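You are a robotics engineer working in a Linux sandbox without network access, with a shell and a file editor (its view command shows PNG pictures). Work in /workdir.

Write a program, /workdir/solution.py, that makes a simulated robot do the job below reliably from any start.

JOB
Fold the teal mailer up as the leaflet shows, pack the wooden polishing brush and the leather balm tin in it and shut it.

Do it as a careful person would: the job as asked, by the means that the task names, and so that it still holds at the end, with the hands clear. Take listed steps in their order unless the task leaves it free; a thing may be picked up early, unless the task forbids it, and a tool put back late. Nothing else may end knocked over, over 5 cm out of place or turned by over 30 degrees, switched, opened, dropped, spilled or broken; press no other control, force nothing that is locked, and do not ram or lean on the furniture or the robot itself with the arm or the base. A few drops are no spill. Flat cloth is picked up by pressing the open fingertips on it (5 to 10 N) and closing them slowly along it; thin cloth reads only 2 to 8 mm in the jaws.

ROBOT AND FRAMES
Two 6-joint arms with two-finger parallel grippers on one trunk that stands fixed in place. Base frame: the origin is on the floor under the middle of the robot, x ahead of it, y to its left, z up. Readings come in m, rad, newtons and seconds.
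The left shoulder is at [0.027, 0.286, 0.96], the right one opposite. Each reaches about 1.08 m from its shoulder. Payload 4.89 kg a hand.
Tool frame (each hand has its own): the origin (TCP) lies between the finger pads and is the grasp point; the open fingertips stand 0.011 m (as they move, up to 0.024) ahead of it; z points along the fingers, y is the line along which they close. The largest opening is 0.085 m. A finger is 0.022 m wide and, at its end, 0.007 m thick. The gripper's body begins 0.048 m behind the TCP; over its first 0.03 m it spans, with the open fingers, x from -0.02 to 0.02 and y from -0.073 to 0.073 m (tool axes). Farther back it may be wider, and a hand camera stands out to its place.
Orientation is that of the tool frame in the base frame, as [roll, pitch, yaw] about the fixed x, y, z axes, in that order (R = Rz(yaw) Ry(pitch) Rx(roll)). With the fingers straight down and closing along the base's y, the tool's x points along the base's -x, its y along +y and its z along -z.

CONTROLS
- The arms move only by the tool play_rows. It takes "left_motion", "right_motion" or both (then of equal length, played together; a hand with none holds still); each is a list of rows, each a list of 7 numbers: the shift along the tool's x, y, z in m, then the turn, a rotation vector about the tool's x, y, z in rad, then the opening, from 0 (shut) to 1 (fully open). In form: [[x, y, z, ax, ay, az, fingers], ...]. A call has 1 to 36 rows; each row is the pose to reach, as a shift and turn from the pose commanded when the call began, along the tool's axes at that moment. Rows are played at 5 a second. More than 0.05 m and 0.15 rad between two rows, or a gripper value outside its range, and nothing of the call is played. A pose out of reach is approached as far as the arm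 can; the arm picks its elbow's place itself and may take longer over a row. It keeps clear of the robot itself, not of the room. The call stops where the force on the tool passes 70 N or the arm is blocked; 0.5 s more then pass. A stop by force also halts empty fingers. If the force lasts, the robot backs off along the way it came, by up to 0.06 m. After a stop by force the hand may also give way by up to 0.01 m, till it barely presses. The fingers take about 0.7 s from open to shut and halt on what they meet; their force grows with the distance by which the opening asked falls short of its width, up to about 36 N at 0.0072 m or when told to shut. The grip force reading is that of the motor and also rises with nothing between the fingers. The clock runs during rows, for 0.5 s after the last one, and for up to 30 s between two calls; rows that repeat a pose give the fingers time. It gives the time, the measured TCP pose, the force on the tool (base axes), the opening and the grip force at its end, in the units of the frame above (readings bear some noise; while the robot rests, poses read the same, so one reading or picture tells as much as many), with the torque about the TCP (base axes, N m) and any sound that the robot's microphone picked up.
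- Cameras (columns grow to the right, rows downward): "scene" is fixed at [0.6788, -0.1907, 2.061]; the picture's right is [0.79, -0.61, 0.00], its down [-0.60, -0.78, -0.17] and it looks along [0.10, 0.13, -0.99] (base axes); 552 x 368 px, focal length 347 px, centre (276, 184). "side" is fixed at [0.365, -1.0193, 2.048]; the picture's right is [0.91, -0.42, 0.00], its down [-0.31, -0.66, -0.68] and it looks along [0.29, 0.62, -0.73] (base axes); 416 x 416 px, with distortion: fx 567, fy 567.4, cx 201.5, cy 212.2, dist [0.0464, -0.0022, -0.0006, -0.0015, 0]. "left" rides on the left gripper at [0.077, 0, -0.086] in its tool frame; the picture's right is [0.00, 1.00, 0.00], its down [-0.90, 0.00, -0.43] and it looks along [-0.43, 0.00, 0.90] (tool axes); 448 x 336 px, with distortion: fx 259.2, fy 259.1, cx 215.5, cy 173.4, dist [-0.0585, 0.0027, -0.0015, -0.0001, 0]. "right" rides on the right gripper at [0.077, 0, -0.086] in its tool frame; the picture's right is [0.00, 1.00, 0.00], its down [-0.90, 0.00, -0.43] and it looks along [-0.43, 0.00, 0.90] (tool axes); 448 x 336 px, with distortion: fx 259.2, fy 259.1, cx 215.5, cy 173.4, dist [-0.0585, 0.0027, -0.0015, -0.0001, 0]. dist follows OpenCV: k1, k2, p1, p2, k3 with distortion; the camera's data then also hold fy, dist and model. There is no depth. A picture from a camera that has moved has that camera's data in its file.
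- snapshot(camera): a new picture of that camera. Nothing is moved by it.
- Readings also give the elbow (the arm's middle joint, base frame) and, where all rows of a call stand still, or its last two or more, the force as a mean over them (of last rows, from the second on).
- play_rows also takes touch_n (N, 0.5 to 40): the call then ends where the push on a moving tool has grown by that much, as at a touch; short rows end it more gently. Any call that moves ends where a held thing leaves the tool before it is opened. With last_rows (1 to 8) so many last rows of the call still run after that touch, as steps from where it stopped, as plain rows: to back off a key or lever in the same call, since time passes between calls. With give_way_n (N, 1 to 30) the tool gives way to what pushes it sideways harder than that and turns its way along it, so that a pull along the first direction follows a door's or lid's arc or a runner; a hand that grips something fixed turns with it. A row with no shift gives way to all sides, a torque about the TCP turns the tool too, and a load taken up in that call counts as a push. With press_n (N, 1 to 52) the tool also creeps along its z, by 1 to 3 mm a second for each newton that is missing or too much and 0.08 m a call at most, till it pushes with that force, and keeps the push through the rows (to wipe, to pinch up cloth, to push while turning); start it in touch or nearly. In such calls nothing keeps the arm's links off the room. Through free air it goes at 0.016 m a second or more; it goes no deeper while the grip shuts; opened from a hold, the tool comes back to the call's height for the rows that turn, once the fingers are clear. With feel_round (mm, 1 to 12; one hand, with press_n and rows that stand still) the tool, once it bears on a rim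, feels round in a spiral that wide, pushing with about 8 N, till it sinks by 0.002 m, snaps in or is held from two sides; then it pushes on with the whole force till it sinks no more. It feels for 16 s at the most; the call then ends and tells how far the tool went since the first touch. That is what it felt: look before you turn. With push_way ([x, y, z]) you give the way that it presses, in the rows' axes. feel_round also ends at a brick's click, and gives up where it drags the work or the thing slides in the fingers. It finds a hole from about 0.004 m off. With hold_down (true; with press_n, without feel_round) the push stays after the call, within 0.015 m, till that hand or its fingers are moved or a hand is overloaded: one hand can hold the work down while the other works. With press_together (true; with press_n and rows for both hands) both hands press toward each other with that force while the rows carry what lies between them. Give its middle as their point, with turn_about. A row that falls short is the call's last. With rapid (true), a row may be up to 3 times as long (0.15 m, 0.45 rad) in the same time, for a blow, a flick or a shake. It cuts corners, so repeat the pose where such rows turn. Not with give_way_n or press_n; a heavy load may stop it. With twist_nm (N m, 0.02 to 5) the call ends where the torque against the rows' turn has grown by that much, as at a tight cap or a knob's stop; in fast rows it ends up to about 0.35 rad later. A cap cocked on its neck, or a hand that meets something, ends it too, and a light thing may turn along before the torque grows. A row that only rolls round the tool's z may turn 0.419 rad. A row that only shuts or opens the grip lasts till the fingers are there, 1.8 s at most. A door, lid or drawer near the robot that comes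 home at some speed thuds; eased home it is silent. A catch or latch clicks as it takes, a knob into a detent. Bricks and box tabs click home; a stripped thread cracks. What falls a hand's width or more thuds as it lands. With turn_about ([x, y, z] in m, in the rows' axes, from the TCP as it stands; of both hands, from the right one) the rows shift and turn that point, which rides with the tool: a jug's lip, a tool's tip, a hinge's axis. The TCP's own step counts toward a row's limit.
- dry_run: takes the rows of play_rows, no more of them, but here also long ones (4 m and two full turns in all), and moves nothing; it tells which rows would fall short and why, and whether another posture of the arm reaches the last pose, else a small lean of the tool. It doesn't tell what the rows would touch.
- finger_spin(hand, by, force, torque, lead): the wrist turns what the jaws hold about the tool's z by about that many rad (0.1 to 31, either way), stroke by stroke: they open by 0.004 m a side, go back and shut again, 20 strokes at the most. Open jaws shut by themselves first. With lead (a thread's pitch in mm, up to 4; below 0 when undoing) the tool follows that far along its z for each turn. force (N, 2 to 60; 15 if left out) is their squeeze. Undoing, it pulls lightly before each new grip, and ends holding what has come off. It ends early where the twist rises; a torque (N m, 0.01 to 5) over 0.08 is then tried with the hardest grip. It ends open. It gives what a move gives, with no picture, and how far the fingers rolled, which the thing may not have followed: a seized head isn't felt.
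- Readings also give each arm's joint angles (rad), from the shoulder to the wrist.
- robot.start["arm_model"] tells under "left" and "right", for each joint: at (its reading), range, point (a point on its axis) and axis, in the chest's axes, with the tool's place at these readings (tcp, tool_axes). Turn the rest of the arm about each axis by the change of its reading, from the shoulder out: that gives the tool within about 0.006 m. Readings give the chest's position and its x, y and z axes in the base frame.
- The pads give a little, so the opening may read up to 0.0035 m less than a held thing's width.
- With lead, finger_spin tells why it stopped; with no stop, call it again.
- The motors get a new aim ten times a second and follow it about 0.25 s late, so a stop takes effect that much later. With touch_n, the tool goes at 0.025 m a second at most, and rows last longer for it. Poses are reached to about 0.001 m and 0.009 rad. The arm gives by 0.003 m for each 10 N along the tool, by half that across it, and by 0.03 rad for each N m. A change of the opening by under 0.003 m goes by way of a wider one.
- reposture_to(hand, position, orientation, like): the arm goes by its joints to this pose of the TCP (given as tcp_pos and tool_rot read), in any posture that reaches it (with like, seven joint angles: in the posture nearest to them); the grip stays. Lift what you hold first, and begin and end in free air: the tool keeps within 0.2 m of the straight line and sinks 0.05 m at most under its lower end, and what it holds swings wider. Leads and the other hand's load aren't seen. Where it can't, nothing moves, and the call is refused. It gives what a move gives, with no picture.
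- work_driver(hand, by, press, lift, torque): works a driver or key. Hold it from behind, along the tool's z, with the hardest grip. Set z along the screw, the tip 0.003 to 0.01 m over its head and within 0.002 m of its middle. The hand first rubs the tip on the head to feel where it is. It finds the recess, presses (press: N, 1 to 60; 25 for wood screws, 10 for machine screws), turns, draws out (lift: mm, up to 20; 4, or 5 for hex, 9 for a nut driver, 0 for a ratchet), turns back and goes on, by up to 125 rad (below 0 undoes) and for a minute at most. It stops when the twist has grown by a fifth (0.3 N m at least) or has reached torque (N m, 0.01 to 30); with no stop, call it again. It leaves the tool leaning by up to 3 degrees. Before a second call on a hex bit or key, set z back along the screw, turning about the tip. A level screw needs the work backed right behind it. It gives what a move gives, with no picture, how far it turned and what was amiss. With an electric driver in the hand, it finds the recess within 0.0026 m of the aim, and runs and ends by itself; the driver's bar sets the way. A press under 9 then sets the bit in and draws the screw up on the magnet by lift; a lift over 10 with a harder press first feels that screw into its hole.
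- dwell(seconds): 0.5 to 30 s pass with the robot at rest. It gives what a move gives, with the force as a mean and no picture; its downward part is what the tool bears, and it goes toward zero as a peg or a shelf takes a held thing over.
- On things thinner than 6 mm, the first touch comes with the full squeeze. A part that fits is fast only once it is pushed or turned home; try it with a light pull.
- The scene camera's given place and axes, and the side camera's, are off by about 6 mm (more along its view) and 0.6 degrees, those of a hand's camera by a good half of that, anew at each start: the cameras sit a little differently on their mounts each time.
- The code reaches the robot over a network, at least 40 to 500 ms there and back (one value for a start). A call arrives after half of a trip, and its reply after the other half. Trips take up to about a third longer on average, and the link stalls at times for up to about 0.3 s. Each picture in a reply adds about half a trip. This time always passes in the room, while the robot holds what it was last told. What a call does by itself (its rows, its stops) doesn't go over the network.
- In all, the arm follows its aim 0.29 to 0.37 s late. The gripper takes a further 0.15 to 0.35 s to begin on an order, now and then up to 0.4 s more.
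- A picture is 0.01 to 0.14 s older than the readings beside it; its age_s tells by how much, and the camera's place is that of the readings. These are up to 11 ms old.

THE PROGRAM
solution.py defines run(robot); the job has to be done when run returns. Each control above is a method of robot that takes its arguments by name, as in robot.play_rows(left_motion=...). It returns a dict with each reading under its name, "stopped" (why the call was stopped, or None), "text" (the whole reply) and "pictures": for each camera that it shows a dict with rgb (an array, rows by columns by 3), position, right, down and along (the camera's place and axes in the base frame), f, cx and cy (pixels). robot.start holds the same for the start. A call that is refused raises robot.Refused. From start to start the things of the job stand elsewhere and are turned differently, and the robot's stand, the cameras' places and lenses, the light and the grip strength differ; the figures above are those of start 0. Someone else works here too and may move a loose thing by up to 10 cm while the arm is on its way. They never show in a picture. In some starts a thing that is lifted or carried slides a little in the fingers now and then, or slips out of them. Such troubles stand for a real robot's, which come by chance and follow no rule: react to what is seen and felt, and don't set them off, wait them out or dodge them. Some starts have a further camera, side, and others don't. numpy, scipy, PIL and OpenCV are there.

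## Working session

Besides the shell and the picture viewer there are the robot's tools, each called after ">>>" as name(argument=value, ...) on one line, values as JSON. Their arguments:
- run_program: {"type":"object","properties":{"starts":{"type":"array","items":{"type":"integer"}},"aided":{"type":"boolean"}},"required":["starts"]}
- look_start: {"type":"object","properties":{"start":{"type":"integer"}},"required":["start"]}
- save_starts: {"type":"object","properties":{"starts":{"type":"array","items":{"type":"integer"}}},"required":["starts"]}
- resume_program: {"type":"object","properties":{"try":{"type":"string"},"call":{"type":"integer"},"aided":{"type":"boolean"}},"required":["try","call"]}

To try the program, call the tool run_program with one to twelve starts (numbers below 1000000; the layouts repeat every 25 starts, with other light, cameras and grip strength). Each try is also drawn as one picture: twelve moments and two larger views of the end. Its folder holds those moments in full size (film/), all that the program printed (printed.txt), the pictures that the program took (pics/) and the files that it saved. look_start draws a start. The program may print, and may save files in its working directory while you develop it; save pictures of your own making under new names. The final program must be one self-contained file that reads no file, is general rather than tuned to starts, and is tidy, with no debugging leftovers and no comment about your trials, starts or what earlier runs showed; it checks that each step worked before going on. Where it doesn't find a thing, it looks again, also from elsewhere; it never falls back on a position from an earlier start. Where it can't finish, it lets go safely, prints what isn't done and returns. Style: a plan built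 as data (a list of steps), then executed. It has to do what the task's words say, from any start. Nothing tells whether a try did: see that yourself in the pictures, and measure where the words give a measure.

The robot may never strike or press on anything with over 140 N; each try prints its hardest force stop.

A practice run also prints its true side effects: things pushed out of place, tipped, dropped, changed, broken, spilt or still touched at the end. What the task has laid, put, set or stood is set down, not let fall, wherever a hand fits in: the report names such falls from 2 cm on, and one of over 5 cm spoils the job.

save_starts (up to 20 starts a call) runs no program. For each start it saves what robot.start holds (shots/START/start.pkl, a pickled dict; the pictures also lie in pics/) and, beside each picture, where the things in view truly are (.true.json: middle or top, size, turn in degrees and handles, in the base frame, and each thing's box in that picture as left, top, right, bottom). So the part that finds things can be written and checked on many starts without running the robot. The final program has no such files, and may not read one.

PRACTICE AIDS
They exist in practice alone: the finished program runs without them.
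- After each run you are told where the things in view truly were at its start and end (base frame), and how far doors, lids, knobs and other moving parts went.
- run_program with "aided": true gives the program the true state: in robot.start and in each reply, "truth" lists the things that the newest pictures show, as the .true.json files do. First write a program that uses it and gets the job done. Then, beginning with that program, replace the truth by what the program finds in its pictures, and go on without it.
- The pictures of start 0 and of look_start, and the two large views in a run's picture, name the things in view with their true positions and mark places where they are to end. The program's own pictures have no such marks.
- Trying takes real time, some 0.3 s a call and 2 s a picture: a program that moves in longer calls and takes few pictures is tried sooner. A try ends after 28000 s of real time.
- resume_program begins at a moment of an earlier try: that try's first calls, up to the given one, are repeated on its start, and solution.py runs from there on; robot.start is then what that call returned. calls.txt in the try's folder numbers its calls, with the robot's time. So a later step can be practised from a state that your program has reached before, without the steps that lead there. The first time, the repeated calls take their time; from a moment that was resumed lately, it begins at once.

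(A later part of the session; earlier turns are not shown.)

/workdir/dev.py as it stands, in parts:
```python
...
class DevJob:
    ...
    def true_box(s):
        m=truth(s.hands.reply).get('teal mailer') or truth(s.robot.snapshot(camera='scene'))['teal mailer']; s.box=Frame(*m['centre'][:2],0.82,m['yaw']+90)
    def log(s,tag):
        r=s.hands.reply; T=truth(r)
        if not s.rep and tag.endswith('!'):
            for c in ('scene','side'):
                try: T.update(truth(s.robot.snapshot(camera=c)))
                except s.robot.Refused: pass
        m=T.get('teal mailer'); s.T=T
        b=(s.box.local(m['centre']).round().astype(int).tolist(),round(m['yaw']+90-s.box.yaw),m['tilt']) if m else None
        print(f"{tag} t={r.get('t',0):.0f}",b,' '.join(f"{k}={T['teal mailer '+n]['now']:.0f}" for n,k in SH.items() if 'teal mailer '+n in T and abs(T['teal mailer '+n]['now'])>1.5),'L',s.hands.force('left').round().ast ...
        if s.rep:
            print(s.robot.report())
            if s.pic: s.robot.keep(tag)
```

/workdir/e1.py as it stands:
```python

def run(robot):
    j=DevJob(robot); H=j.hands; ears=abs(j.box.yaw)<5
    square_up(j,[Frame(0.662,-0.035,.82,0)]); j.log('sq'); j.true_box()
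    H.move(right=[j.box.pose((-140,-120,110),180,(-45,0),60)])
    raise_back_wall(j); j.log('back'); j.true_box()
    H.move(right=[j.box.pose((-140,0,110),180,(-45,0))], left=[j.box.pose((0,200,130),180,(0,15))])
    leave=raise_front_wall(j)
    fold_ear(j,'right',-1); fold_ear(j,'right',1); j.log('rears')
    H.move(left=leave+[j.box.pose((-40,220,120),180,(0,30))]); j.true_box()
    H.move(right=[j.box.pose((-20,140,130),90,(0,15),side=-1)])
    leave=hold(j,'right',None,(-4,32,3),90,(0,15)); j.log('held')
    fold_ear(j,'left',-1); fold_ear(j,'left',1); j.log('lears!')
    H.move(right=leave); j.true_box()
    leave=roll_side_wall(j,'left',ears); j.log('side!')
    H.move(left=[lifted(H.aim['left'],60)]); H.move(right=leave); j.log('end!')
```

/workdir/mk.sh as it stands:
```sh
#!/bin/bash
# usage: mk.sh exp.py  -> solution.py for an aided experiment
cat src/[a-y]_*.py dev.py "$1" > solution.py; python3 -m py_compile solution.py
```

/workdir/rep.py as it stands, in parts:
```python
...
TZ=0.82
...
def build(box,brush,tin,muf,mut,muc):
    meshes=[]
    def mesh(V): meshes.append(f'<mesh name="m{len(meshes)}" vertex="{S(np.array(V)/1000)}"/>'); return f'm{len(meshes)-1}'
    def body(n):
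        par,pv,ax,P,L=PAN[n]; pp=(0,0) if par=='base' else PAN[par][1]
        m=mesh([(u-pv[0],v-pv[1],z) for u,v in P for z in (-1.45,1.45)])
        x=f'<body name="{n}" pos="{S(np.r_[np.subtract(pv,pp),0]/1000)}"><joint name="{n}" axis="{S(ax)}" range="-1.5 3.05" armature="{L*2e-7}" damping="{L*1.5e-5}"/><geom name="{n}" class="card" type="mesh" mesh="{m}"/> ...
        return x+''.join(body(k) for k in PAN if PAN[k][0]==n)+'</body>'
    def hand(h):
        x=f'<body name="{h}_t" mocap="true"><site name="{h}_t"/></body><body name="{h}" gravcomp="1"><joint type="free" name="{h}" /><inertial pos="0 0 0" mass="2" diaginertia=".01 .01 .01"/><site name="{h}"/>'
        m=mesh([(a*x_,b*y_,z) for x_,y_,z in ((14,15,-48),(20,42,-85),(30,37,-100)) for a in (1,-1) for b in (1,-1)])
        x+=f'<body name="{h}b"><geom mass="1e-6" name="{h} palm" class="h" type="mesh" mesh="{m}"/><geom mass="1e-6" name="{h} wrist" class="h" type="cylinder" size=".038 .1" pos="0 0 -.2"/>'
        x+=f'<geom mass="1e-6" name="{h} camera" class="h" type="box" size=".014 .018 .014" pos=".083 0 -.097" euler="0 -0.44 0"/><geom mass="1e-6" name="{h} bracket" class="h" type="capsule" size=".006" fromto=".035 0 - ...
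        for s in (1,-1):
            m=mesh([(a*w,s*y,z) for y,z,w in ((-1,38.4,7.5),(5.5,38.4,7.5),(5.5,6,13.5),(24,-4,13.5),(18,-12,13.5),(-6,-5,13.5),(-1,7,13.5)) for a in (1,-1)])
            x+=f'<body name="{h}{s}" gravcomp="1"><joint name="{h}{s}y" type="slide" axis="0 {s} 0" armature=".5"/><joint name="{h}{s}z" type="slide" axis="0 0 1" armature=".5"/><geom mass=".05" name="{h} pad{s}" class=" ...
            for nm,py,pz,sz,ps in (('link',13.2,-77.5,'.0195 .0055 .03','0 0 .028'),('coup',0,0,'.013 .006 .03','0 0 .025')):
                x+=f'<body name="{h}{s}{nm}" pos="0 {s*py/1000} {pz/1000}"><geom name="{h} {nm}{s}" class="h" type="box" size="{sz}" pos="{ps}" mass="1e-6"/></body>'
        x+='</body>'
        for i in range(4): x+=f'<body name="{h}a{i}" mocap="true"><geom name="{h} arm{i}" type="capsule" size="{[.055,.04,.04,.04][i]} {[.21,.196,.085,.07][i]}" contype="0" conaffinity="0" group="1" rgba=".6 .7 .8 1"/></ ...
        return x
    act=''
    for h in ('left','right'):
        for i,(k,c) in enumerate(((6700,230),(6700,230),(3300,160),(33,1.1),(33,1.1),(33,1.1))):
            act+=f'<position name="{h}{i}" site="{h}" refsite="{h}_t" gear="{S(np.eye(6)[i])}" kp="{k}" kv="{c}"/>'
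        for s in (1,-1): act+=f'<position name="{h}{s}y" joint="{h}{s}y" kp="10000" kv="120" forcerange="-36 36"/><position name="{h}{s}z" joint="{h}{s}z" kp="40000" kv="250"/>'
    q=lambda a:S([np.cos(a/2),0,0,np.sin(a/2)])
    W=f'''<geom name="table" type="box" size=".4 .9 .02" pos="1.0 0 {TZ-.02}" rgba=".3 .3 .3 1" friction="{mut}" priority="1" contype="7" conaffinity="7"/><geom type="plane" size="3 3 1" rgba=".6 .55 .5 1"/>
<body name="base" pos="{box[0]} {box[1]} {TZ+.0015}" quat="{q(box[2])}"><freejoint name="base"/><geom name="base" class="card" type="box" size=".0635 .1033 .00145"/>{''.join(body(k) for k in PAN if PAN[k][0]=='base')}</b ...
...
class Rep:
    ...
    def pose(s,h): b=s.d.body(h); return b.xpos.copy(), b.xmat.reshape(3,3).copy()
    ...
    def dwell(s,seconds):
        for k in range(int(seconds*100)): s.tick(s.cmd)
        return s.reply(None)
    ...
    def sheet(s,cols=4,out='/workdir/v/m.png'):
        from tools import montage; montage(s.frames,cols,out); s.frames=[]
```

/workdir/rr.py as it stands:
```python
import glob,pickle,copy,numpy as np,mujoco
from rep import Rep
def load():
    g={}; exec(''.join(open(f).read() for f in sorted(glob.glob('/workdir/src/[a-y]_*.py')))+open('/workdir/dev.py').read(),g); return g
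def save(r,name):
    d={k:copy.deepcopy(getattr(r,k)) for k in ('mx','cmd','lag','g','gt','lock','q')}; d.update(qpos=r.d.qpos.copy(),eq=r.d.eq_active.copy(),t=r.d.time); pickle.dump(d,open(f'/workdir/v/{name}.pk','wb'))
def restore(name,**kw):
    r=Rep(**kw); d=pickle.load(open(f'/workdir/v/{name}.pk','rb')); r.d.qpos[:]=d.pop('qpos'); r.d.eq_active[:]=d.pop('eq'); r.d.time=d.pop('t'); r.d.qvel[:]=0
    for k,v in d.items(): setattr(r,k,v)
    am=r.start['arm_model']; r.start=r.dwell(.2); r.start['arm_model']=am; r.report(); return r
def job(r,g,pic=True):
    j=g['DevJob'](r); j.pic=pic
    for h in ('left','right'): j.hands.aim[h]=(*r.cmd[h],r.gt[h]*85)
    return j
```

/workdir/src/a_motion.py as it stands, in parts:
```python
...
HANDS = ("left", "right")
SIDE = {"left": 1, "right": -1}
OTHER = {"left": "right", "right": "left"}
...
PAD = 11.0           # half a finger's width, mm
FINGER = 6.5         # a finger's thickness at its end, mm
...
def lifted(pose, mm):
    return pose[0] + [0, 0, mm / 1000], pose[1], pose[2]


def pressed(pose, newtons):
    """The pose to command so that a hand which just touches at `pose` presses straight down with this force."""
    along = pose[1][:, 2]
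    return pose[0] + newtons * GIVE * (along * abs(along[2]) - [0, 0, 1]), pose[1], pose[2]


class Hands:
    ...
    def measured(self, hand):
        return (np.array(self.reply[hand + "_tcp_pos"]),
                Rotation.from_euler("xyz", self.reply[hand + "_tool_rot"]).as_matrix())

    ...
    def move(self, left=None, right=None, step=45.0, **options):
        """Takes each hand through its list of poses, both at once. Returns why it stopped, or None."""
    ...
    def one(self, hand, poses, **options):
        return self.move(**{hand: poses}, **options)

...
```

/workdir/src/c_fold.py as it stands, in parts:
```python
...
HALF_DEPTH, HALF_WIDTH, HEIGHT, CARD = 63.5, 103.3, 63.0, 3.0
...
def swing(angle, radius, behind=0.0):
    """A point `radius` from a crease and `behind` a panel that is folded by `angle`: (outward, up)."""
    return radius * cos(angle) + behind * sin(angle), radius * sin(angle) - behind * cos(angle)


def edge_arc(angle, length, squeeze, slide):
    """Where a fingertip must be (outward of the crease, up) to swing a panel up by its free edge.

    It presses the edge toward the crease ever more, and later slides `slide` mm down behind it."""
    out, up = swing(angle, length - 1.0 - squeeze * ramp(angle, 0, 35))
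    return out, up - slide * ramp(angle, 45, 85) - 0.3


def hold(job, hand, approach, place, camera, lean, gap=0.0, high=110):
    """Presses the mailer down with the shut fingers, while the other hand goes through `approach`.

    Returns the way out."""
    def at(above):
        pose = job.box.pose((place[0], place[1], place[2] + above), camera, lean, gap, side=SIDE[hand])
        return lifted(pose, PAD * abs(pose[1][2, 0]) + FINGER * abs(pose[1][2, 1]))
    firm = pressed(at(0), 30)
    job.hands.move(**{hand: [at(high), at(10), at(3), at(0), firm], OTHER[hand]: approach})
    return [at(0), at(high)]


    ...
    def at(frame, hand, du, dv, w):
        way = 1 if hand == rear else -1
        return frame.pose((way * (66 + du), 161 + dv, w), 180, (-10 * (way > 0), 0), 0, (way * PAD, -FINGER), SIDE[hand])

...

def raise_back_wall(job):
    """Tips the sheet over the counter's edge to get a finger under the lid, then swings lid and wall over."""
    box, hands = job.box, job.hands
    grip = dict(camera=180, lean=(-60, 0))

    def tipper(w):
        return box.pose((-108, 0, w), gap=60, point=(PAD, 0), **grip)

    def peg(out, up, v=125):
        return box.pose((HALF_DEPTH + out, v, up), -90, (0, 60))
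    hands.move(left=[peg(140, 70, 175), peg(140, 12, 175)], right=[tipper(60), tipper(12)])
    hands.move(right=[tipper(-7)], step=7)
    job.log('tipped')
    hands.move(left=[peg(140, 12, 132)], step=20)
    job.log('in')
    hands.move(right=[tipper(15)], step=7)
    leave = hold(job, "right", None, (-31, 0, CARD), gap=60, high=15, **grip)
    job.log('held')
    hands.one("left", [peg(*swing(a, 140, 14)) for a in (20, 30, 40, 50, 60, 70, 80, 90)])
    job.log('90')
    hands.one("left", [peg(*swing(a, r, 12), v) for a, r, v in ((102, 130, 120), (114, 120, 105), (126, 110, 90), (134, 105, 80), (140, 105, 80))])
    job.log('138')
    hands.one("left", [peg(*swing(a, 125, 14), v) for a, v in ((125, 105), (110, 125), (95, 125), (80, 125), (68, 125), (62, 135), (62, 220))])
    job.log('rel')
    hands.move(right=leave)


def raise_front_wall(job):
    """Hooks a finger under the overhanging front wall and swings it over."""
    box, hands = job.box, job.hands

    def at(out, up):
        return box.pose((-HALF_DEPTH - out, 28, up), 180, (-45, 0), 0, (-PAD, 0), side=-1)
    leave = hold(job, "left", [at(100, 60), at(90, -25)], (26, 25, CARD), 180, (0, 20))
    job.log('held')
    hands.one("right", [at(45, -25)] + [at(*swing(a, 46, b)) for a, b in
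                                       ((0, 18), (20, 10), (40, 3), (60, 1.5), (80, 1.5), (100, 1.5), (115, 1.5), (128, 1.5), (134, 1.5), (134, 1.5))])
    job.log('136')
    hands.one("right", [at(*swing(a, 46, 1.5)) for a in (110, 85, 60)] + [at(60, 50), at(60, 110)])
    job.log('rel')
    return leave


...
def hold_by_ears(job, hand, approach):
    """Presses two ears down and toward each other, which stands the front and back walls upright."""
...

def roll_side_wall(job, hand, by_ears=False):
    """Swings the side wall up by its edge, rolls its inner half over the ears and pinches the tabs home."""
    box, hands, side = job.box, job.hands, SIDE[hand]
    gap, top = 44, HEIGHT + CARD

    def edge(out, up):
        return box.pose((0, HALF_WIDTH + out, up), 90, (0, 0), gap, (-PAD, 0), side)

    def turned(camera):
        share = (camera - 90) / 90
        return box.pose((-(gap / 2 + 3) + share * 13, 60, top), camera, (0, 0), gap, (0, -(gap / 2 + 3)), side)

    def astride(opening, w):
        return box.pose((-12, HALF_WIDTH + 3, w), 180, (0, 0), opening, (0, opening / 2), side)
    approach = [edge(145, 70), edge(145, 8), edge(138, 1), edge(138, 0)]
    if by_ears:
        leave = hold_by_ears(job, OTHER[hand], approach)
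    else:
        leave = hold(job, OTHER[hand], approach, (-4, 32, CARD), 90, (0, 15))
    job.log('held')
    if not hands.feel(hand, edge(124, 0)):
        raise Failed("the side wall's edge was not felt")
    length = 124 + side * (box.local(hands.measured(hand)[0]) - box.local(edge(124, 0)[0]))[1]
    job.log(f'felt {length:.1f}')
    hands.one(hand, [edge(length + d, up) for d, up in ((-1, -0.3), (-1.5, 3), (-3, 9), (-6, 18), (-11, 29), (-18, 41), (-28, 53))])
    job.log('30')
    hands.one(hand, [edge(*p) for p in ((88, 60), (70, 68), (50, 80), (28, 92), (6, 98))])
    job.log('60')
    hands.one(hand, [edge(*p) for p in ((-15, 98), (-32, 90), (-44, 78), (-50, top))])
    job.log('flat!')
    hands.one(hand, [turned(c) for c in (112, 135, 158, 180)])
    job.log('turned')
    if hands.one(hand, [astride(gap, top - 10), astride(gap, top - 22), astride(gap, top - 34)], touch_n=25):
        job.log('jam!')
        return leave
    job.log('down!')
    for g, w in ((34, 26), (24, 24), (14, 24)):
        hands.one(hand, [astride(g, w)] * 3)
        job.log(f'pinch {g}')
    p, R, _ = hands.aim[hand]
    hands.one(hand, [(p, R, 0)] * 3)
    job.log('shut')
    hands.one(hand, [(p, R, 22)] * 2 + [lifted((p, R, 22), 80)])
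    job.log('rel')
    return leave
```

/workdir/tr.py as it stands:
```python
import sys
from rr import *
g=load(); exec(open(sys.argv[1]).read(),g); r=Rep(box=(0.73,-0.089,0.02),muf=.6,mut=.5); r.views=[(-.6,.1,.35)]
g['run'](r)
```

View /workdir/runs/013_start0/film/06_90s.png

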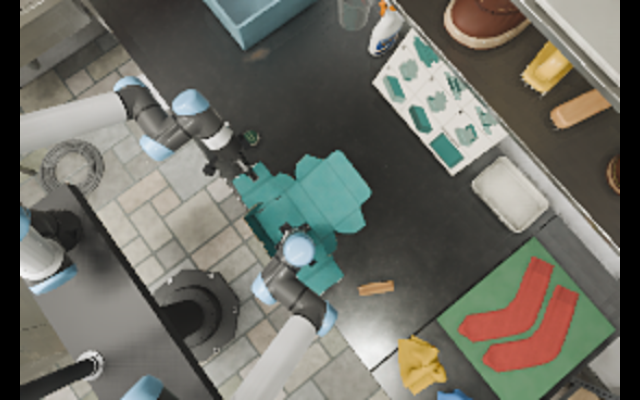

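```bash
cd /workdir && python3 - <<'E'
import re
s=open('src/c_fold.py').read()
# drop edge_arc
s=re.sub(r'def edge_arc.*?\n\n\ndef hold','def hold',s,flags=re.S)
s=s.replace("firm = pressed(at(0), 30)","firm = pressed(at(0), 48)")
i=s.index('def raise_back_wall'); k=s.index('def raise_front_wall')
s=s[:i]+'''def raise_back_wall(job):
    """Tips the sheet over the counter's edge to get a finger under the lid, then swings lid and wall over."""
    box, hands = job.box, job.hands
    grip = dict(camera=180, lean=(-62, 0))

    def tipper(w):
        return box.pose((-100, 0, w), gap=60, point=(PAD, 0), **grip)

    def peg(angle, radius, v, behind=12):
        out, up = swing(angle, radius, behind)
        return box.pose((HALF_DEPTH + out, v, up), -90, (0, 60))
    hands.move(left=[peg(0, 140, 175, -70), peg(0, 140, 175, -12)], right=[tipper(60), tipper(12)])
    hands.move(right=[tipper(-17)], step=7)
    job.log('tipped')
    hands.move(left=[peg(0, 140, 132, -12)], step=20)
    job.log('in')
    hands.move(right=[tipper(15)], step=7)
    leave = hold(job, "right", None, (-17, 0, CARD), gap=60, high=15, **grip)
    job.log('held')
    hands.one("left", [peg(a, 140, v, 14) for a, v in ((15, 125), (25, 118), (35, 108), (45, 96), (55, 84), (65, 74), (78, 70), (90, 70))])
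    job.log('90')
    hands.one("left", [peg(a, r, 70) for a, r in ((102, 130), (114, 120), (126, 110), (134, 105), (140, 105))])
    job.log('138')
    hands.one("left", [peg(a, 125, v, 14) for a, v in ((125, 75), (110, 80), (95, 85), (80, 100), (68, 120), (60, 135), (58, 220))])
    job.log('rel')
    hands.move(right=leave)


'''+s[k:]
i=s.index('def roll_side_wall')
s=s[:i]+'''def roll_side_wall(job, hand, by_ears=False):
    """Hooks a finger under the overhanging side wall, rolls it over the ears and pinches the tabs home."""
    box, hands, side = job.box, job.hands, SIDE[hand]
    top = HEIGHT + CARD

    def hook(angle, u=-47, gap=0):
        out, up = swing(angle, 100, 1.5)
        return box.pose((u, HALF_WIDTH + out, up - 12), 180, (-45, 0), gap, (-PAD, -gap / 2 - FINGER), side)

    def over(u, out, up, lean, gap=52):
        return box.pose((u, HALF_WIDTH + out, up), 180, (lean, 0), gap, (0, -gap / 2 - FINGER), side)

    def astride(gap, out, w):
        return box.pose((-8, HALF_WIDTH + out, w), 180, (-5, 0), gap, (0, gap / 2), side)
    approach = [lifted(hook(0, -85), 70), hook(-5, -85)]
    if by_ears:
        leave = hold_by_ears(job, OTHER[hand], approach)
    else:
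        leave = hold(job, OTHER[hand], approach, (6, 40, CARD), 90, (0, 15))
    job.log('held')
    hands.one(hand, [hook(a) for a in (-5, 8, 20, 32, 44)] + [hook(56, -45, 20), hook(68, -42, 40), hook(80, -39, 52)])
    job.log('80')
    hands.one(hand, [over(-35, 3, 94, -36), over(-25, -8, 98, -24), over(-18, -20, 97, -14)])
    job.log('bent')
    hands.one(hand, [over(-12, -34, 90, -6), over(-8, -44, 79, -5), over(-8, -50, top + 1, -5)])
    job.log('flat!')
    if hands.one(hand, [astride(52, 9, top - 10), astride(52, 9, top - 22), astride(52, 7, top - 34)], touch_n=25):
        job.log('jam!')
        return leave
    job.log('down!')
    for g, w in ((42, 27), (33, 24), (24, 22), (14, 22)):
        hands.one(hand, [astride(g, 3, w)] * 3)
        job.log(f'pinch {g}')
    p, R, _ = hands.aim[hand]
    hands.one(hand, [(p, R, 0)] * 3)
    job.log('shut')
    hands.one(hand, [(p, R, 22)] * 2 + [lifted((p, R, 22), 80)])
    job.log('rel')
    return leave
'''
open('src/c_fold.py','w').write(s)
s=open('e1.py').read().replace('0.662','0.624').replace("(-4,32,3)","(6,32,3)")
open('e1.py','w').write(s)
s=open('rep.py').read().replace('pos="1.0 0 {TZ-.02}"','pos="0.992 0 {TZ-.02}"')
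open('rep.py','w').write(s)
s=open('dev.py').read().replace('''f"w {s.hands.width''','''*[h[0]+str(d.round().astype(int).tolist()) for h in HANDS for d in [(s.hands.measured(h)[0]-s.hands.aim[h][0])*1000] if abs(d).max()>1.5],f"w {s.hands.width''')
open('dev.py','w').write(s)
E
./mk.sh e1.py; (time python3 tr.py e1.py) 2>&1 | grep -v -A1 '^ear\|^rel' | grep -v '^--' | cut -c1-260
```

```text
caged t=5 ([0, 0, 1], 0, 0)  L [0, 0, 0] R [0, 0, 0] w 0 0 
   contacts  | gap 232 
slid t=8 ([3, 0, 2], -1, 0)  L [0, 0, 0] R [0, 0, 0] w -0 -0 
   contacts right pad>right back ear:2, right pad>right outer wall:2, left pad>left front ear:1 | gap 232 
sq t=9 ([3, 0, 2], -1, 0)  L [0, 0, 0] R [0, 0, 0] w 0 0 
   contacts  | gap 232 
tipped t=16 ([-2, 0, 11], 0, 15) F=-3 B=-2 L [0, 0, 0] R [0, 0, 1] w 0 60 
   contacts right pad>front wall:1 | gap 145 
in t=17 ([-2, 0, 11], 0, 15) F=-3 B=-2 L [0, 0, 0] R [0, 0, 1] w 0 60 
   contacts right pad>front wall:1 | gap 298 
held t=21 ([0, 0, 1], 0, 0) B=8 Lid=4 lw=9 L [0, 1, -1] R [0, 0, 44] r[-3, 0, 8] w -0 60 
   contacts right pad>front wall:1, left foll>left lid wing:2, right pad>base:44 | gap 237 
90 t=23 ([0, -1, 1], 0, 0) B=86 Lid=12 lw=27 L [1, 1, 0] R [0, -1, 44] r[-3, 0, 8] w -0 60 
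   contacts right pad>base:46, left foll>left lid wing:8, left pad>left lid wing:5, left pad>lid:9, left coup>left lid wing:3 | gap 156 
138 t=25 ([0, 0, 1], 0, 0) B=137 Lid=9 lw=19 L [2, 0, 2] R [0, -1, 44] r[-3, 0, 8] w -0 60 
   contacts right pad>base:44, left foll>left lid wing:2, left coup>left lid wing:1, left foll>lid:2, left pad>lid:3, right block>lid:1 | gap 55 
rel t=27 ([0, 0, 1], 0, 0) B=68 Lid=3 lw=19 L [0, 0, 0] R [0, 0, 44] r[-3, 0, 8] w 0 60 
   contacts right pad>base:44, left pad>lid:2, left foll>lid:2, left foll>left lid wing:1, left coup>left lid wing:1 | gap 71 
back t=28 ([0, 0, 2], 0, 0) B=67 Lid=3 lw=19 L [0, 0, 0] R [0, 0, 0] w 0 60 
   contacts right pad>base:42 | gap 259 
held t=34 ([0, 0, 1], 0, 0) B=67 Lid=3 lw=19 L [0, 3, 41] R [0, 0, 0] l[0, 3, 12] w -1 0 
   contacts left pad>base:41 | gap 143 
136 t=37 ([0, 0, 1], 0, 0) F=133 B=67 Lid=3 lw=19 L [1, 1, 41] R [-4, 0, 2] l[0, 2, 12] w -1 -0 
   contacts left pad>base:41, right foll>front wall:4, right pad>front wall:5 | gap 22 
rel t=39 ([0, 0, 1], 0, 0) F=69 B=67 Lid=3 lw=19 L [0, 0, 41] R [0, 0, 0] l[0, 2, 12] w -1 0 
   contacts left pad>base:41, right pad>front wall:4 | gap 25 
ear t=43 ([0, 0, 1], 0, 0) F=64 B=67 Lid=3 rfe=154 lw=19 L [0, 0, 41] R [1, -1, 1] l[0, 2, 12] w -1 -0 
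   contacts left pad>base:41, right foll>right front ear:2, right pad>right front ear:2 | gap 59 
rel t=45 ([0, 0, 1], 0, 0) F=69 B=67 Lid=3 rfe=80 lw=19 L [0, 0, 41] R [0, 0, 0] l[0, 2, 12] w -1 0 
   contacts left pad>base:41, right pad>right front ear:1, right foll>right front ear:0 | gap 60 
ear t=49 ([0, 0, 1], 0, 0) F=69 B=63 Lid=2 rfe=80 rbe=150 lw=19 L [0, 0, 41] R [0, -1, 1] l[0, 2, 12] w -1 -0 
   contacts left pad>base:41, right foll>right back ear:1, right pad>right back ear:2 | gap 33 
rel t=52 ([0, 0, 1], 0, 0) F=69 B=68 Lid=3 rfe=80 rbe=78 lw=19 L [0, 0, 41] R [0, 0, 0] l[0, 2, 12] w -1 0 
   contacts left pad>base:41, right pad>right back ear:1, right foll>right back ear:0 | gap 41 
rears t=52 ([0, 0, 1], 0, 0) F=69 B=68 Lid=3 rfe=80 rbe=78 lw=19 L [0, 0, 41] R [0, 0, 0] l[0, 2, 12] w -1 0 
   contacts  | gap 9000 
held t=59 ([0, 0, 1], 0, 0) F=69 B=68 Lid=3 rfe=80 rbe=78 lw=19 L [0, 0, 0] R [0, 1, 44] r[0, -2, 13] w 0 0 
   contacts left pad>base:39, right pad>base:45 | gap 131 
ear t=63 ([0, 0, 1], 0, 0) F=64 B=68 Lid=3 lfe=153 rfe=80 rbe=78 lw=19 L [1, 1, 1] R [0, 0, 44] r[0, -2, 13] w -0 0 
   contacts right pad>base:45, left foll>left front ear:2, left pad>left front ear:2 | gap 78 
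rel t=65 ([0, 0, 1], 0, 0) F=69 B=68 Lid=3 lfe=80 rfe=80 rbe=78 lw=19 L [0, 0, 0] R [0, 0, 44] r[0, -2, 13] w 0 0 
   contacts right pad>base:45, left pad>left front ear:1, left foll>left front ear:0 | gap 80 
ear t=69 ([0, 0, 1], 0, 0) F=69 B=63 Lid=2 lfe=80 rfe=80 lbe=150 rbe=78 lw=19 L [0, 1, 1] R [0, 0, 44] r[0, -2, 13] w -0 0 
   contacts right pad>base:45, left foll>left back ear:2, left pad>left back ear:2 | gap 69 
rel t=71 ([0, 0, 1], 0, 0) F=69 B=68 Lid=3 lfe=80 rfe=80 lbe=78 rbe=78 lw=19 L [0, 0, 0] R [0, 0, 44] r[0, -2, 13] w 0 0 
   contacts right pad>base:45, left pad>left back ear:1 | gap 79 
lears! t=71 ([0, 0, 1], 0, 0) F=69 B=68 Lid=3 lfe=80 rfe=80 lbe=78 rbe=78 lw=19 L [0, 0, 0] R [0, 0, 44] r[0, -2, 13] w 0 0 
   contacts  | gap 9000 
on ears t=75 ([0, 0, 2], 0, 0) F=69 B=68 Lid=3 lfe=80 rfe=80 lbe=78 rbe=77 lw=19 L [0, 0, 0] R [0, 0, 3] w 0 84 
   contacts right pad>base:42, right pad>right back ear:3, right pad>right front ear:0 | gap 163 
held t=78 ([0, 0, 1], 0, 0) F=92 B=90 Lid=-3 lfe=80 rfe=79 lbe=78 rbe=76 lw=19 L [0, 0, 0] R [0, -2, 21] r[0, 0, 6] w 0 26 
   contacts right pad>right front ear:11, right pad>right back ear:13, right coup>right lid wing:1 | gap 259 
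80 t=80 ([6, 1, 15], -3, 8) F=91 B=89 Lid=-2 lfe=89 rfe=82 lbe=88 rbe=82 lo=77 ro=8 lt=-7 li=-6 lw=19 L [-2, 4, 1] R [0, -4, 20] r[0, -1, 6] w 52 26 
   contacts right pad>right front ear:13, right coup>right lid wing:1, right pad>right back ear:13, left pad>left inner wall:2, right coup>lid:1, left foll>left inner wall:3, left foll>left outer wall:14, left foll>left wall top:0 | gap 175 
bent t=82 ([26, -17, 28], -14, 15) F=92 B=90 Lid=-10 lfe=90 rfe=99 lbe=90 rbe=109 lo=91 ro=15 lt=-24 li=-13 lw=42 L [-1, 25, 12] R [4, -6, 25] l[-1, 4, 4] r[1, -1, 8] w 50 26 
   contacts right pad>right front ear:15, right coup>right lid wing:1, right pad>right back ear:16, left foll>left outer wall:30, left foll>left wall top:6, right coup>lid:1 | gap 117 
flat! t=84 ([30, -81, 2], -24, 0) F=87 B=74 Lid=3 lfe=83 rfe=144 lbe=78 rbe=78 lo=44 ro=3 lw=24 L [0, 0, 0] R [2, 0, 4] w 52 27 
   contacts right pad>right front ear:28, right pad>right back ear:13, left foll>left outer wall:31, left link>left inner wall:17, left foll>left wall top:1 | gap 90 
down! t=86 ([30, -81, 1], -24, 0) F=87 B=68 Lid=3 lfe=83 rfe=144 lbe=78 rbe=78 lo=44 ro=3 lw=24 L [0, 0, 0] R [2, 0, 4] w 52 27 
   contacts right pad>right front ear:5 | gap 90 
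pinch 42 t=87 ([30, -81, 1], -24, 0) F=86 B=68 Lid=3 lfe=83 rfe=144 lbe=78 rbe=78 lo=44 ro=3 lw=24 L [0, 0, 0] R [2, 0, 4] w 42 27 
   contacts right pad>right front ear:4 | gap 98 
pinch 33 t=88 ([30, -81, 1], -24, 0) F=69 B=68 Lid=3 lfe=80 rfe=80 lbe=78 rbe=78 lo=44 ro=3 lw=24 L [0, 0, 0] R [0, 0, 0] w 33 27 
   contacts right pad>right front ear:4 | gap 101 
pinch 24 t=89 ([30, -81, 1], -24, 0) F=69 B=68 Lid=3 lfe=80 rfe=80 lbe=78 rbe=78 lo=44 ro=3 lw=24 L [0, 0, 0] R [0, 0, 0] w 24 27 
   contacts  | gap 104 
pinch 14 t=91 ([30, -81, 1], -24, 0) F=69 B=68 Lid=3 lfe=80 rfe=80 lbe=78 rbe=78 lo=44 ro=3 lw=24 L [0, 0, 0] R [0, 0, 0] w 14 27 
   contacts  | gap 109 
shut t=92 ([30, -81, 1], -24, 0) F=69 B=68 Lid=3 lfe=80 rfe=80 lbe=78 rbe=78 lo=44 ro=3 lw=24 L [0, 0, 0] R [0, 0, 0] w 0 27 
   contacts  | gap 113 
rel t=94 ([30, -81, 1], -24, 0) F=69 B=68 Lid=3 lfe=80 rfe=80 lbe=78 rbe=78 lo=44 ro=3 lw=24 L [0, 0, 0] R [0, 0, 0] w 22 27 
   contacts  | gap 97 
side! t=94 ([30, -81, 1], -24, 0) F=69 B=68 Lid=3 lfe=80 rfe=80 lbe=78 rbe=78 lo=44 ro=3 lw=24 L [0, 0, 0] R [0, 0, 0] w 22 27 
   contacts  | gap 9000 
end! t=97 ([30, -81, 1], -24, 0) F=69 B=68 Lid=3 lfe=80 rfe=80 lbe=78 rbe=78 lo=44 ro=3 lw=24 L [0, 0, 0] R [0, 0, 0] w 22 84 
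   contacts  | gap 97 

real	0m38.802s
user	0m38.540s
sys	0m0.172s
```

```bash
cd /workdir && cat > t4.py <<'E'
from rr import *
import io,contextlib
g=load(); src=open('e1.py').read(); src=src[:src.index("    leave=roll_side_wall")]
exec(src,g); r=Rep(box=(0.73,-0.089,0.02),muf=.6,mut=.5)
with contextlib.redirect_stdout(io.StringIO()): g['run'](r)
save(r,'E')
E
cat > t5.py <<'E'
from rr import *
import sys
g=load(); r=restore('E',muf=.6,mut=.5,muc=float(sys.argv[2]) if len(sys.argv)>2 else .4); r.views=[(-.5,.3,.25)]; j=job(r,g,False)
r.rec=int(sys.argv[3]) if len(sys.argv)>3 else None
g['roll_side_wall'](j,'left',int(sys.argv[1]))
if r.rec: r.frames=r.frames[int(sys.argv[4]):][:12]; r.sheet()
E
python3 t4.py; python3 t5.py 1 .4 40 17 | head -8 | cut -c1-250
```

```text
on ears t=76 ([0, 0, 2], 0, 0) F=69 B=68 Lid=3 lfe=80 rfe=80 lbe=78 rbe=77 lw=19 L [0, 0, 0] R [0, 0, 3] w 0 84 
   contacts right pad>right back ear:3, right pad>right front ear:0 | gap 170 
held t=78 ([0, 0, 1], 0, 0) F=92 B=90 Lid=-3 lfe=80 rfe=79 lbe=78 rbe=76 lw=19 L [0, 0, 0] R [0, -2, 21] r[0, 0, 6] w 0 26 
   contacts right pad>right front ear:11, right pad>right back ear:13, right coup>right lid wing:1 | gap 259 
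80 t=81 ([6, 1, 15], -3, 8) F=91 B=89 Lid=-2 lfe=89 rfe=82 lbe=88 rbe=82 lo=77 ro=8 lt=-7 li=-6 lw=19 L [-2, 4, 1] R [0, -4, 20] r[0, -1, 6] w 52 26 
   contacts right pad>right front ear:14, right coup>right lid wing:1, right pad>right back ear:13, left pad>left inner wall:1, right coup>lid:1, left foll>left inner wall:3, left foll>left outer wall:14 | gap 175 
bent t=83 ([26, -17, 28], -14, 15) F=92 B=90 Lid=-10 lfe=90 rfe=99 lbe=90 rbe=109 lo=91 ro=15 lt=-24 li=-13 lw=42 L [-1, 25, 12] R [4, -6, 25] l[-1, 4, 4] r[1, -1, 8] w 50 26 
   contacts right pad>right front ear:15, right coup>right lid wing:1, right pad>right back ear:16, left foll>left outer wall:30, left foll>left wall top:5, right coup>lid:1 | gap 117 
```

View /workdir/v/m.png

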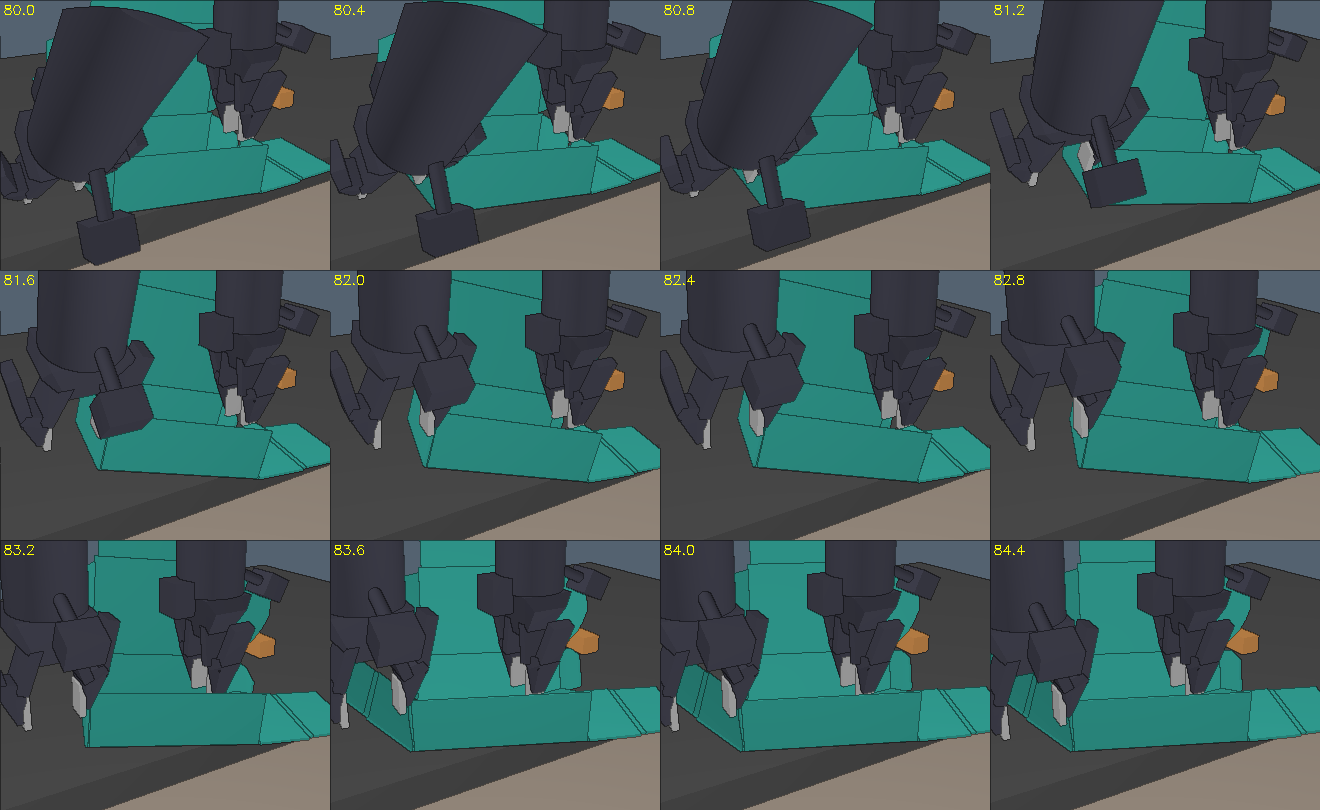

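```bash
cd /workdir && python3 t5.py 0 .4 | cut -c1-280; python3 t5.py 0 .15 | cut -c1-200 | grep -v contacts
```

```text
held t=76 ([0, 0, 1], 0, 0) F=69 B=68 Lid=3 lfe=80 rfe=80 lbe=78 rbe=78 lw=19 L [0, 0, 0] R [0, 1, 44] r[0, -2, 13] w 0 0 
   contacts right pad>base:45 | gap 165 
80 t=78 ([0, 0, 1], 0, 0) F=68 B=67 Lid=3 lfe=87 rfe=80 lbe=87 rbe=78 lo=84 lt=7 li=6 lw=19 L [-1, 1, 0] R [1, 0, 44] r[0, -2, 13] w 52 0 
   contacts right pad>base:45, left pad>left inner wall:2, left foll>left inner wall:6 | gap 142 
bent t=80 ([1, 0, 1], 0, 0) F=69 B=68 Lid=3 lfe=103 rfe=80 lbe=102 rbe=78 lo=95 lt=16 li=12 lw=19 L [0, 2, 1] R [1, 0, 44] r[0, -2, 13] w 52 0 
   contacts right pad>base:45, left foll>left inner wall:2, left coup>left inner wall:7 | gap 94 
flat! t=81 ([1, 0, 1], 0, 0) F=70 B=70 Lid=3 lfe=124 rfe=80 lbe=124 rbe=78 lo=102 lt=31 li=47 lw=19 L [0, 3, 8] R [1, -1, 44] l[0, 1, 3] r[0, -2, 13] w 52 0 
   contacts right pad>base:45, left foll>left inner wall:3, left pad>left inner wall:8 | gap 54 
jam! t=82 ([1, 0, 1], 0, 0) F=70 B=70 Lid=3 lfe=121 rfe=80 lbe=121 rbe=78 lo=101 lt=24 li=62 lw=19 L [0, 1, 10] R [0, -1, 44] r[0, -2, 13] w 52 0 the force on the tool changed by as much as was asked
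   contacts right pad>base:44, left pad>left inner wall:24 | gap 54 
held t=76 ([0, 0, 1], 0, 0) F=69 B=68 Lid=3 lfe=80 rfe=80 lbe=78 rbe=78 lw=19 L [0, 0, 0] R [0, 1, 44] r[0, -2, 13] w 0 0 
80 t=78 ([0, 0, 1], 0, 0) F=68 B=67 Lid=3 lfe=87 rfe=80 lbe=87 rbe=78 lo=84 lt=7 li=6 lw=19 L [-1, 1, 0] R [1, 0, 44] r[0, -2, 13] w 52 0 
bent t=80 ([1, 0, 1], 0, 0) F=67 B=66 Lid=3 lfe=104 rfe=80 lbe=103 rbe=78 lo=95 lt=15 li=11 lw=19 L [0, 2, 1] R [1, 0, 44] r[0, -2, 13] w 52 0 
flat! t=81 ([1, 0, 1], 0, 0) F=61 B=60 Lid=2 lfe=133 rfe=80 lbe=132 rbe=78 lo=105 lt=45 li=26 lw=19 L [-1, 1, 6] R [1, 0, 44] l[0, 0, 2] r[0, -2, 13] w 52 0 
down! t=83 ([1, 0, 1], 0, 0) F=62 B=60 Lid=2 lfe=163 rfe=80 lbe=162 rbe=78 lo=87 lt=106 li=25 lw=19 L [0, 0, 3] R [0, 0, 44] r[0, -2, 13] w 52 0 
pinch 42 t=84 ([1, 0, 1], 0, 0) F=64 B=62 Lid=2 lfe=166 rfe=80 lbe=165 rbe=78 lo=88 lt=113 li=25 lw=19 L [0, 0, 3] R [0, 0, 44] r[0, -2, 13] w 42 0 
pinch 33 t=85 ([1, 0, 1], 0, 0) F=66 B=64 Lid=2 lfe=168 rfe=80 lbe=167 rbe=78 lo=88 lt=122 li=25 lw=19 L [0, 0, 3] R [0, 0, 44] r[0, -2, 13] w 33 0 
pinch 24 t=87 ([1, 0, 1], 0, 0) F=63 B=61 Lid=2 lfe=165 rfe=80 lbe=164 rbe=78 lo=88 lt=133 li=25 lw=19 L [0, 0, 2] R [0, 0, 44] r[0, -2, 13] w 24 0 
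pinch 14 t=88 ([1, 0, 1], 0, 0) F=61 B=58 Lid=2 lfe=146 rfe=80 lbe=145 rbe=78 lo=88 lt=108 li=67 lw=19 L [0, 2, 1] R [0, 0, 44] r[0, -2, 13] w 15 0 
shut t=89 ([1, 0, 1], 0, 0) F=65 B=64 Lid=2 lfe=123 rfe=80 lbe=122 rbe=78 lo=89 lt=103 li=78 lw=19 L [0, 4, 0] R [0, -1, 44] r[0, -2, 13] w 8 0  click
rel t=91 ([1, 0, 1], 0, 0) F=65 B=63 Lid=2 lfe=109 rfe=80 lbe=107 rbe=78 lo=57 lt=117 li=63 lw=19 L [0, 0, 0] R [0, -1, 44] r[0, -2, 13] w 22 0 
```

```bash
cd /workdir && sed -i "s/ears=abs(j.box.yaw)<5/ears=False/" e1.py && ./mk.sh e1.py
```

```text
(no output)
```

>>> run_program(starts=[0], aided=true)

```text
start 0: the program ran to its end; ended at 135 s after 54 calls; force stops 1, the hardest at 70 N; side effects: none; picture: runs/014_start0/film.png
truly, at the start (base frame, m): teal mailer middle [0.723, -0.018, 0.821], turned -75.0 degrees; wooden polishing brush middle [0.771, -0.364, 0.834], turned -119.0 degrees; teal mailer inside top [0.726, -0.017, 0.823], turned -75.0 degrees; leather balm tin middle [0.752, 0.274, 0.832], turned -93.0 degrees; teal mailer left front ear middle [0.599, 0.083, 0.821], turned to -0.0 degrees (shut 90.0, open 0.0); teal mailer left inner wall middle [0.671, 0.179, 0.821], turned to 0.0 degrees (shut 90.0, open 0.0); teal mailer left wall top middle [0.68, 0.146, 0.821], turned to 0.0 degrees (shut 90.0, open 0.0); teal mailer left outer wall middle [0.688, 0.113, 0.821], turned to 0.0 degrees (shut 90.0, open 0.0); teal mailer front wall middle [0.63, -0.042, 0.821], turned to 0.0 degrees (shut 90.0, open 0.0); teal mailer left back ear middle [0.781, 0.13, 0.821], turned to 0.0 degrees (shut 90.0, open 0.0); teal mailer back wall middle [0.815, 0.006, 0.821], turned to -0.0 degrees (shut 90.0, open 0.0); yellow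 polishing cloth middle [0.741, -0.625, 0.842]; teal mailer left lid wing middle [0.878, 0.142, 0.821], turned to 0.0 degrees (shut 90.0, open 0.0)
truly, at the end (base frame, m): teal mailer middle [0.635, -0.048, 0.821], turned -101.0 degrees; wooden polishing brush middle [0.771, -0.364, 0.834], turned -119.0 degrees; teal mailer inside top [0.639, -0.049, 0.823], turned -101.0 degrees; leather balm tin middle [0.752, 0.274, 0.832], turned -93.0 degrees; teal mailer right front ear middle [0.563, -0.141, 0.862], turned to 80.6 degrees (shut 90.0, open 0.0); teal mailer right back ear middle [0.67, -0.163, 0.862], turned to 76.8 degrees (shut 90.0, open 0.0); teal mailer lid middle [0.762, -0.072, 0.929], turned to -0.2 degrees (shut 90.0, open 0.0); teal mailer left front ear middle [0.601, 0.064, 0.862], turned to 81.5 degrees (shut 90.0, open 0.0); teal mailer front wall middle [0.557, -0.034, 0.849], turned to 61.2 degrees (shut 90.0, open 0.0); teal mailer back wall middle [0.714, -0.063, 0.849], turned to 58.8 degrees (shut 90.0, open 0.0); teal mailer right lid wing middle [0.741, -0.185, 0.93], turned to 0.0 degrees (shut 90.0, open 0.0); teal mailer left lid wing middle [0.778, 0.042, 0.934], turned to 17.9 degrees (shut 90.0, open 0.0); teal mailer left back ear middle [0.709, 0.045, 0.862], turned to 79.3 degrees (shut 90.0, open 0.0); teal mailer right outer wall middle [0.61, -0.181, 0.822], turned to 0.1 degrees (shut 90.0, open 0.0); teal mailer tuck flap middle [0.808, -0.08, 1.006], turned to -0.0 degrees (shut 90.0, open 0.0); teal mailer left outer wall middle [0.66, 0.085, 0.822], turned to 0.3 degrees (shut 90.0, open 0.0)
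truly, parts that move: teal mailer left front ear turns from 90 (shut) to 0 (open) degrees: -0 at the start, -0.3 to 154.5 on the way, 81.5 at the end; teal mailer left inner wall turns from 90 (shut) to 0 (open) degrees: 0 at the start, -0.3 to 0 on the way, -0.3 at the end; teal mailer left wall top turns from 90 (shut) to 0 (open) degrees: 0 at the start, -0.3 to 0 on the way, -0.3 at the end; teal mailer left outer wall turns from 90 (shut) to 0 (open) degrees: 0 at the start, 0 to 0.6 on the way, 0.3 at the end; teal mailer front wall turns from 90 (shut) to 0 (open) degrees: 0 at the start, -1.7 to 129 on the way, 61.2 at the end; teal mailer left back ear turns from 90 (shut) to 0 (open) degrees: 0 at the start, -5.8 to 150.8 on the way, 79.3 at the end; teal mailer back wall turns from 90 (shut) to 0 (open) degrees: -0 at the start, -1.3 to 138.2 on the way, 58.8 at the end; teal mailer left lid wing turns from 90 (shut) to 0 (open) degrees: 0 at the start, 0 to 38.6 on the way, 17.9 at the end
) F=62 B=60 rfe=81 rbe=77 L [0, 4, 27] R [0, 1, 0] l[2, -1, 11] r[1, -3, 1] w 0 0 
held t=81 ([0, 0, 1], 0, 0) F=62 B=60 rfe=81 rbe=77 L [1, 0, 1] R [-8, -7, 29] l[-3, 0, -2] r[0, -3, 13] w 0 0 
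ear t=85 ([1, 1, 1], 0, 0) F=61 B=60 lfe=154 rfe=81 rbe=77 L [1, 1, 0] R [-5, -6, 28] l[0, -3, -1] r[1, -3, 13] w 0 0 
rel t=87 ([1, 1, 1], 0, 0) F=61 B=60 lfe=82 rfe=81 rbe=77 lw=18 L [-1, 1, -1] R [-6, -6, 29] l[0, -3, -1] r[1, -3, 13] w 0 0 
ear t=92 ([1, 1, 1], 0, 0) F=61 B=61 lfe=82 rfe=81 lbe=151 rbe=77 lw=18 L [0, 1, 0] R [-6, -5, 28] l[0, -3, -3] r[1, -2, 13] w 0 0 
rel t=95 ([1, 1, 1], 0, 0) F=61 B=60 lfe=82 rfe=81 lbe=80 rbe=77 lw=18 L [0, -1, 0] R [-4, -5, 28] l[1, 0, -3] r[1, -2, 13] w 0 0 
lears! t=95 ([1, 1, 1], 0, 0) F=61 B=60 lfe=82 rfe=81 lbe=80 rbe=77 lw=18 L [0, -1, 0] R [-4, -5, 28] l[1, 0, -3] r[1, -2, 13] w 0 0 
held t=102 ([0, 0, 1], 0, 0) F=61 B=60 lfe=82 rfe=81 lbe=80 rbe=77 L [0, 1, 0] R [-6, -5, 29] l[1, -3, 0] r[-1, -1, 13] w 0 0 
80 t=103 ([0, 0, 1], 0, 0) F=61 B=60 lfe=82 rfe=81 lbe=80 rbe=77 L [-3, -2, 1] R [-1, 2, 4] r[-1, -1, 13] w 0 0 stopped in row 3 (left hand): the force on the tool passed i
bent t=106 ([8, -10, 1], -3, 0) F=61 B=59 lfe=81 rfe=81 lbe=79 rbe=77 L [0, 0, 1] R [-1, 0, 2] r[-1, -1, 14] w 52 0 
flat! t=109 ([8, -10, 1], -3, 0) F=61 B=59 lfe=81 rfe=81 lbe=79 rbe=77 lw=18 L [0, 0, 1] R [-2, 0, 2] l[-2, 0, 1] r[-1, -1, 14] w 52 0 
down! t=113 ([8, -10, 1], -3, 0) F=61 B=59 lfe=81 rfe=81 lbe=79 rbe=77 L [0, 0, 0] R [-2, 0, 3] r[-1, -1, 14] w 52 0 
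pinch 42 t=117 ([8, -10, 1], -3, 0) F=61 B=59 lfe=81 rfe=81 lbe=79 rbe=77 L [0, 0, 0] R [0, 0, 2] r[-1, -1, 14] w 42 0 
pinch 33 t=118 ([8, -10, 1], -3, 0) F=61 B=59 lfe=81 rfe=81 lbe=79 rbe=77 L [0, 0, 0] R [0, 0, 2] r[-1, -1, 14] w 33 0 
pinch 24 t=121 ([8, -10, 1], -3, 0) F=61 B=59 lfe=81 rfe=81 lbe=79 rbe=77 L [0, 0, 0] R [0, 0, 2] r[-1, -1, 14] w 24 0 
pinch 14 t=123 ([8, -10, 1], -3, 0) F=61 B=59 lfe=81 rfe=81 lbe=79 rbe=77 L [0, 0, 0] R [0, 0, 2] r[-1, -1, 14] w 14 0 
shut t=126 ([9, -4, 2], -3, 0) F=61 B=59 lfe=88 rfe=81 lbe=79 rbe=77 L [0, 0, 0] R [0, 0, 2] r[-1, -1, 14] w 3 0 
rel t=128 ([9, -4, 1], -3, 0) F=61 B=59 lfe=82 rfe=81 lbe=79 rbe=77 lw=18 L [0, 1, 0] R [0, 1, 1] l[2, -1, 2] r[-1, -1, 14] w 22 0 
side! t=128 ([9, -4, 1], -3, 0) F=61 B=59 lfe=82 rfe=81 lbe=79 rbe=77 lw=18 L [0, 1, 0] R [0, 1, 1] l[2, -1, 2] r[-1, -1, 14] w 22 0 
end! t=134 ([9, -4, 1], -3, 0) F=61 B=59 lfe=82 rfe=81 lbe=79 rbe=77 lw=18 L [0, 1, 0] R [1, 0, -1] l[0, -2, 2] r[1, 1, 12] w 22 0
```

```bash
cd /workdir; head -16 runs/014_start0/printed.txt | cut -c1-200
```

```text
caged t=7 ([0, 0, 1], 0, 0)  L [0, 0, 0] R [0, -1, 0] l[0, 2, 0] w 0 0 
slid t=11 ([5, 0, 2], -1, 0)  L [0, -1, 0] R [0, 0, 0] w 0 0 
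sq t=13 ([5, 0, 2], -1, 0)  L [-1, 0, 0] R [0, 1, 0] l[-1, -3, 1] w 0 0 
tipped t=22 ([-5, 0, 11], 0, 18) F=-2 L [-1, 0, 1] R [0, -1, 0] r[0, 0, -2] w 0 60 
in t=24 ([-5, 0, 11], 0, 18) F=-2 L [0, 1, 0] R [0, 0, 0] r[0, 0, -2] w 0 60 
held t=28 ([-3, 0, 2], -1, 0) F=-2 B=7 Lid=4 lw=9 L [0, -1, -2] R [-7, 0, 19] r[-2, 0, 8] w 0 61 
90 t=32 ([-9, -8, 14], -7, 26) B=54 Lid=7 lw=39 L [3, 6, 2] R [-14, -2, 28] l[2, 4, 3] r[-4, -1, 12] w 0 63 
138 t=34 ([-5, -8, 1], -7, 0) B=138 Lid=8 lbe=-6 lw=18 L [6, 2, 3] R [-8, -3, 18] l[0, 2, 1] r[-2, -1, 8] w 0 62 
rel t=38 ([-5, -8, 1], -7, 0) B=65 lw=18 L [0, 0, 0] R [-7, -2, 19] l[0, -2, -3] r[-2, -1, 8] w 0 62 
back t=41 ([-5, -8, 1], -7, 0) B=65 lw=18 L [0, 0, 0] R [0, 1, 1] l[0, -3, -3] w 0 60 
held t=48 ([0, 0, 1], 0, 0) B=65 lw=18 L [-6, 9, 28] R [0, 0, 0] l[1, 1, 11] w 0 0 
136 t=52 ([2, -1, 1], 0, 0) F=129 B=64 lw=18 L [-2, 4, 27] R [-3, -1, 3] l[2, 0, 11] r[-1, 0, 4] w 0 0 
rel t=55 ([2, -1, 1], 0, 0) F=66 B=64 lw=18 L [-2, 4, 27] R [0, -1, -1] l[2, 0, 11] w 0 0 
ear t=60 ([2, -1, 1], 0, 0) F=63 B=64 rfe=155 L [-3, 4, 27] R [0, 0, 1] l[2, 0, 11] w 0 0 
rel t=62 ([2, -1, 1], 0, 0) F=62 B=64 rfe=81 L [-2, 5, 27] R [1, -1, 1] l[2, 0, 11] r[2, 0, 1] w 0 0 
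ear t=68 ([2, -1, 1], 0, 0) F=62 B=61 rfe=81 rbe=147 L [-1, 4, 26] R [0, 0, 1] l[2, -1, 11] r[2, 0, 0] w 0 0 
```

```bash
cd /workdir && sed -n 27,36p runs/014_start0/calls.txt; cat > e2.py <<'E'
def run(robot):
    j=DevJob(robot); H=j.hands
    H.move(right=[lifted(H.aim['right'],30)]); H.aim={h:(*H.measured(h),H.aim[h][2]) for h in HANDS}
    j.log('a'); H.reply=robot.dwell(seconds=1); j.log('b'); j.true_box()
    H.move(right=[j.box.pose((-80,-200,130),180,(-30,0))],left=[j.box.pose((0,140,130),90,(0,15))]); j.log('c'); H.reply=robot.dwell(seconds=1); j.log('d')
    leave=roll_side_wall(j,'right',False); j.log('side!')
E
sed -i 's/0.0, 0.0, 0.0//' e2.py; ./mk.sh e2.py
```

```text
27 84.8 s play_rows
28 87.4 s play_rows
29 92.5 s play_rows
30 95.1 s play_rows
31 95.7 s snapshot
32 96.5 s snapshot
33 98.7 s play_rows
34 101.7 s play_rows
35 103.2 s play_rows
36 106.1 s play_rows
```

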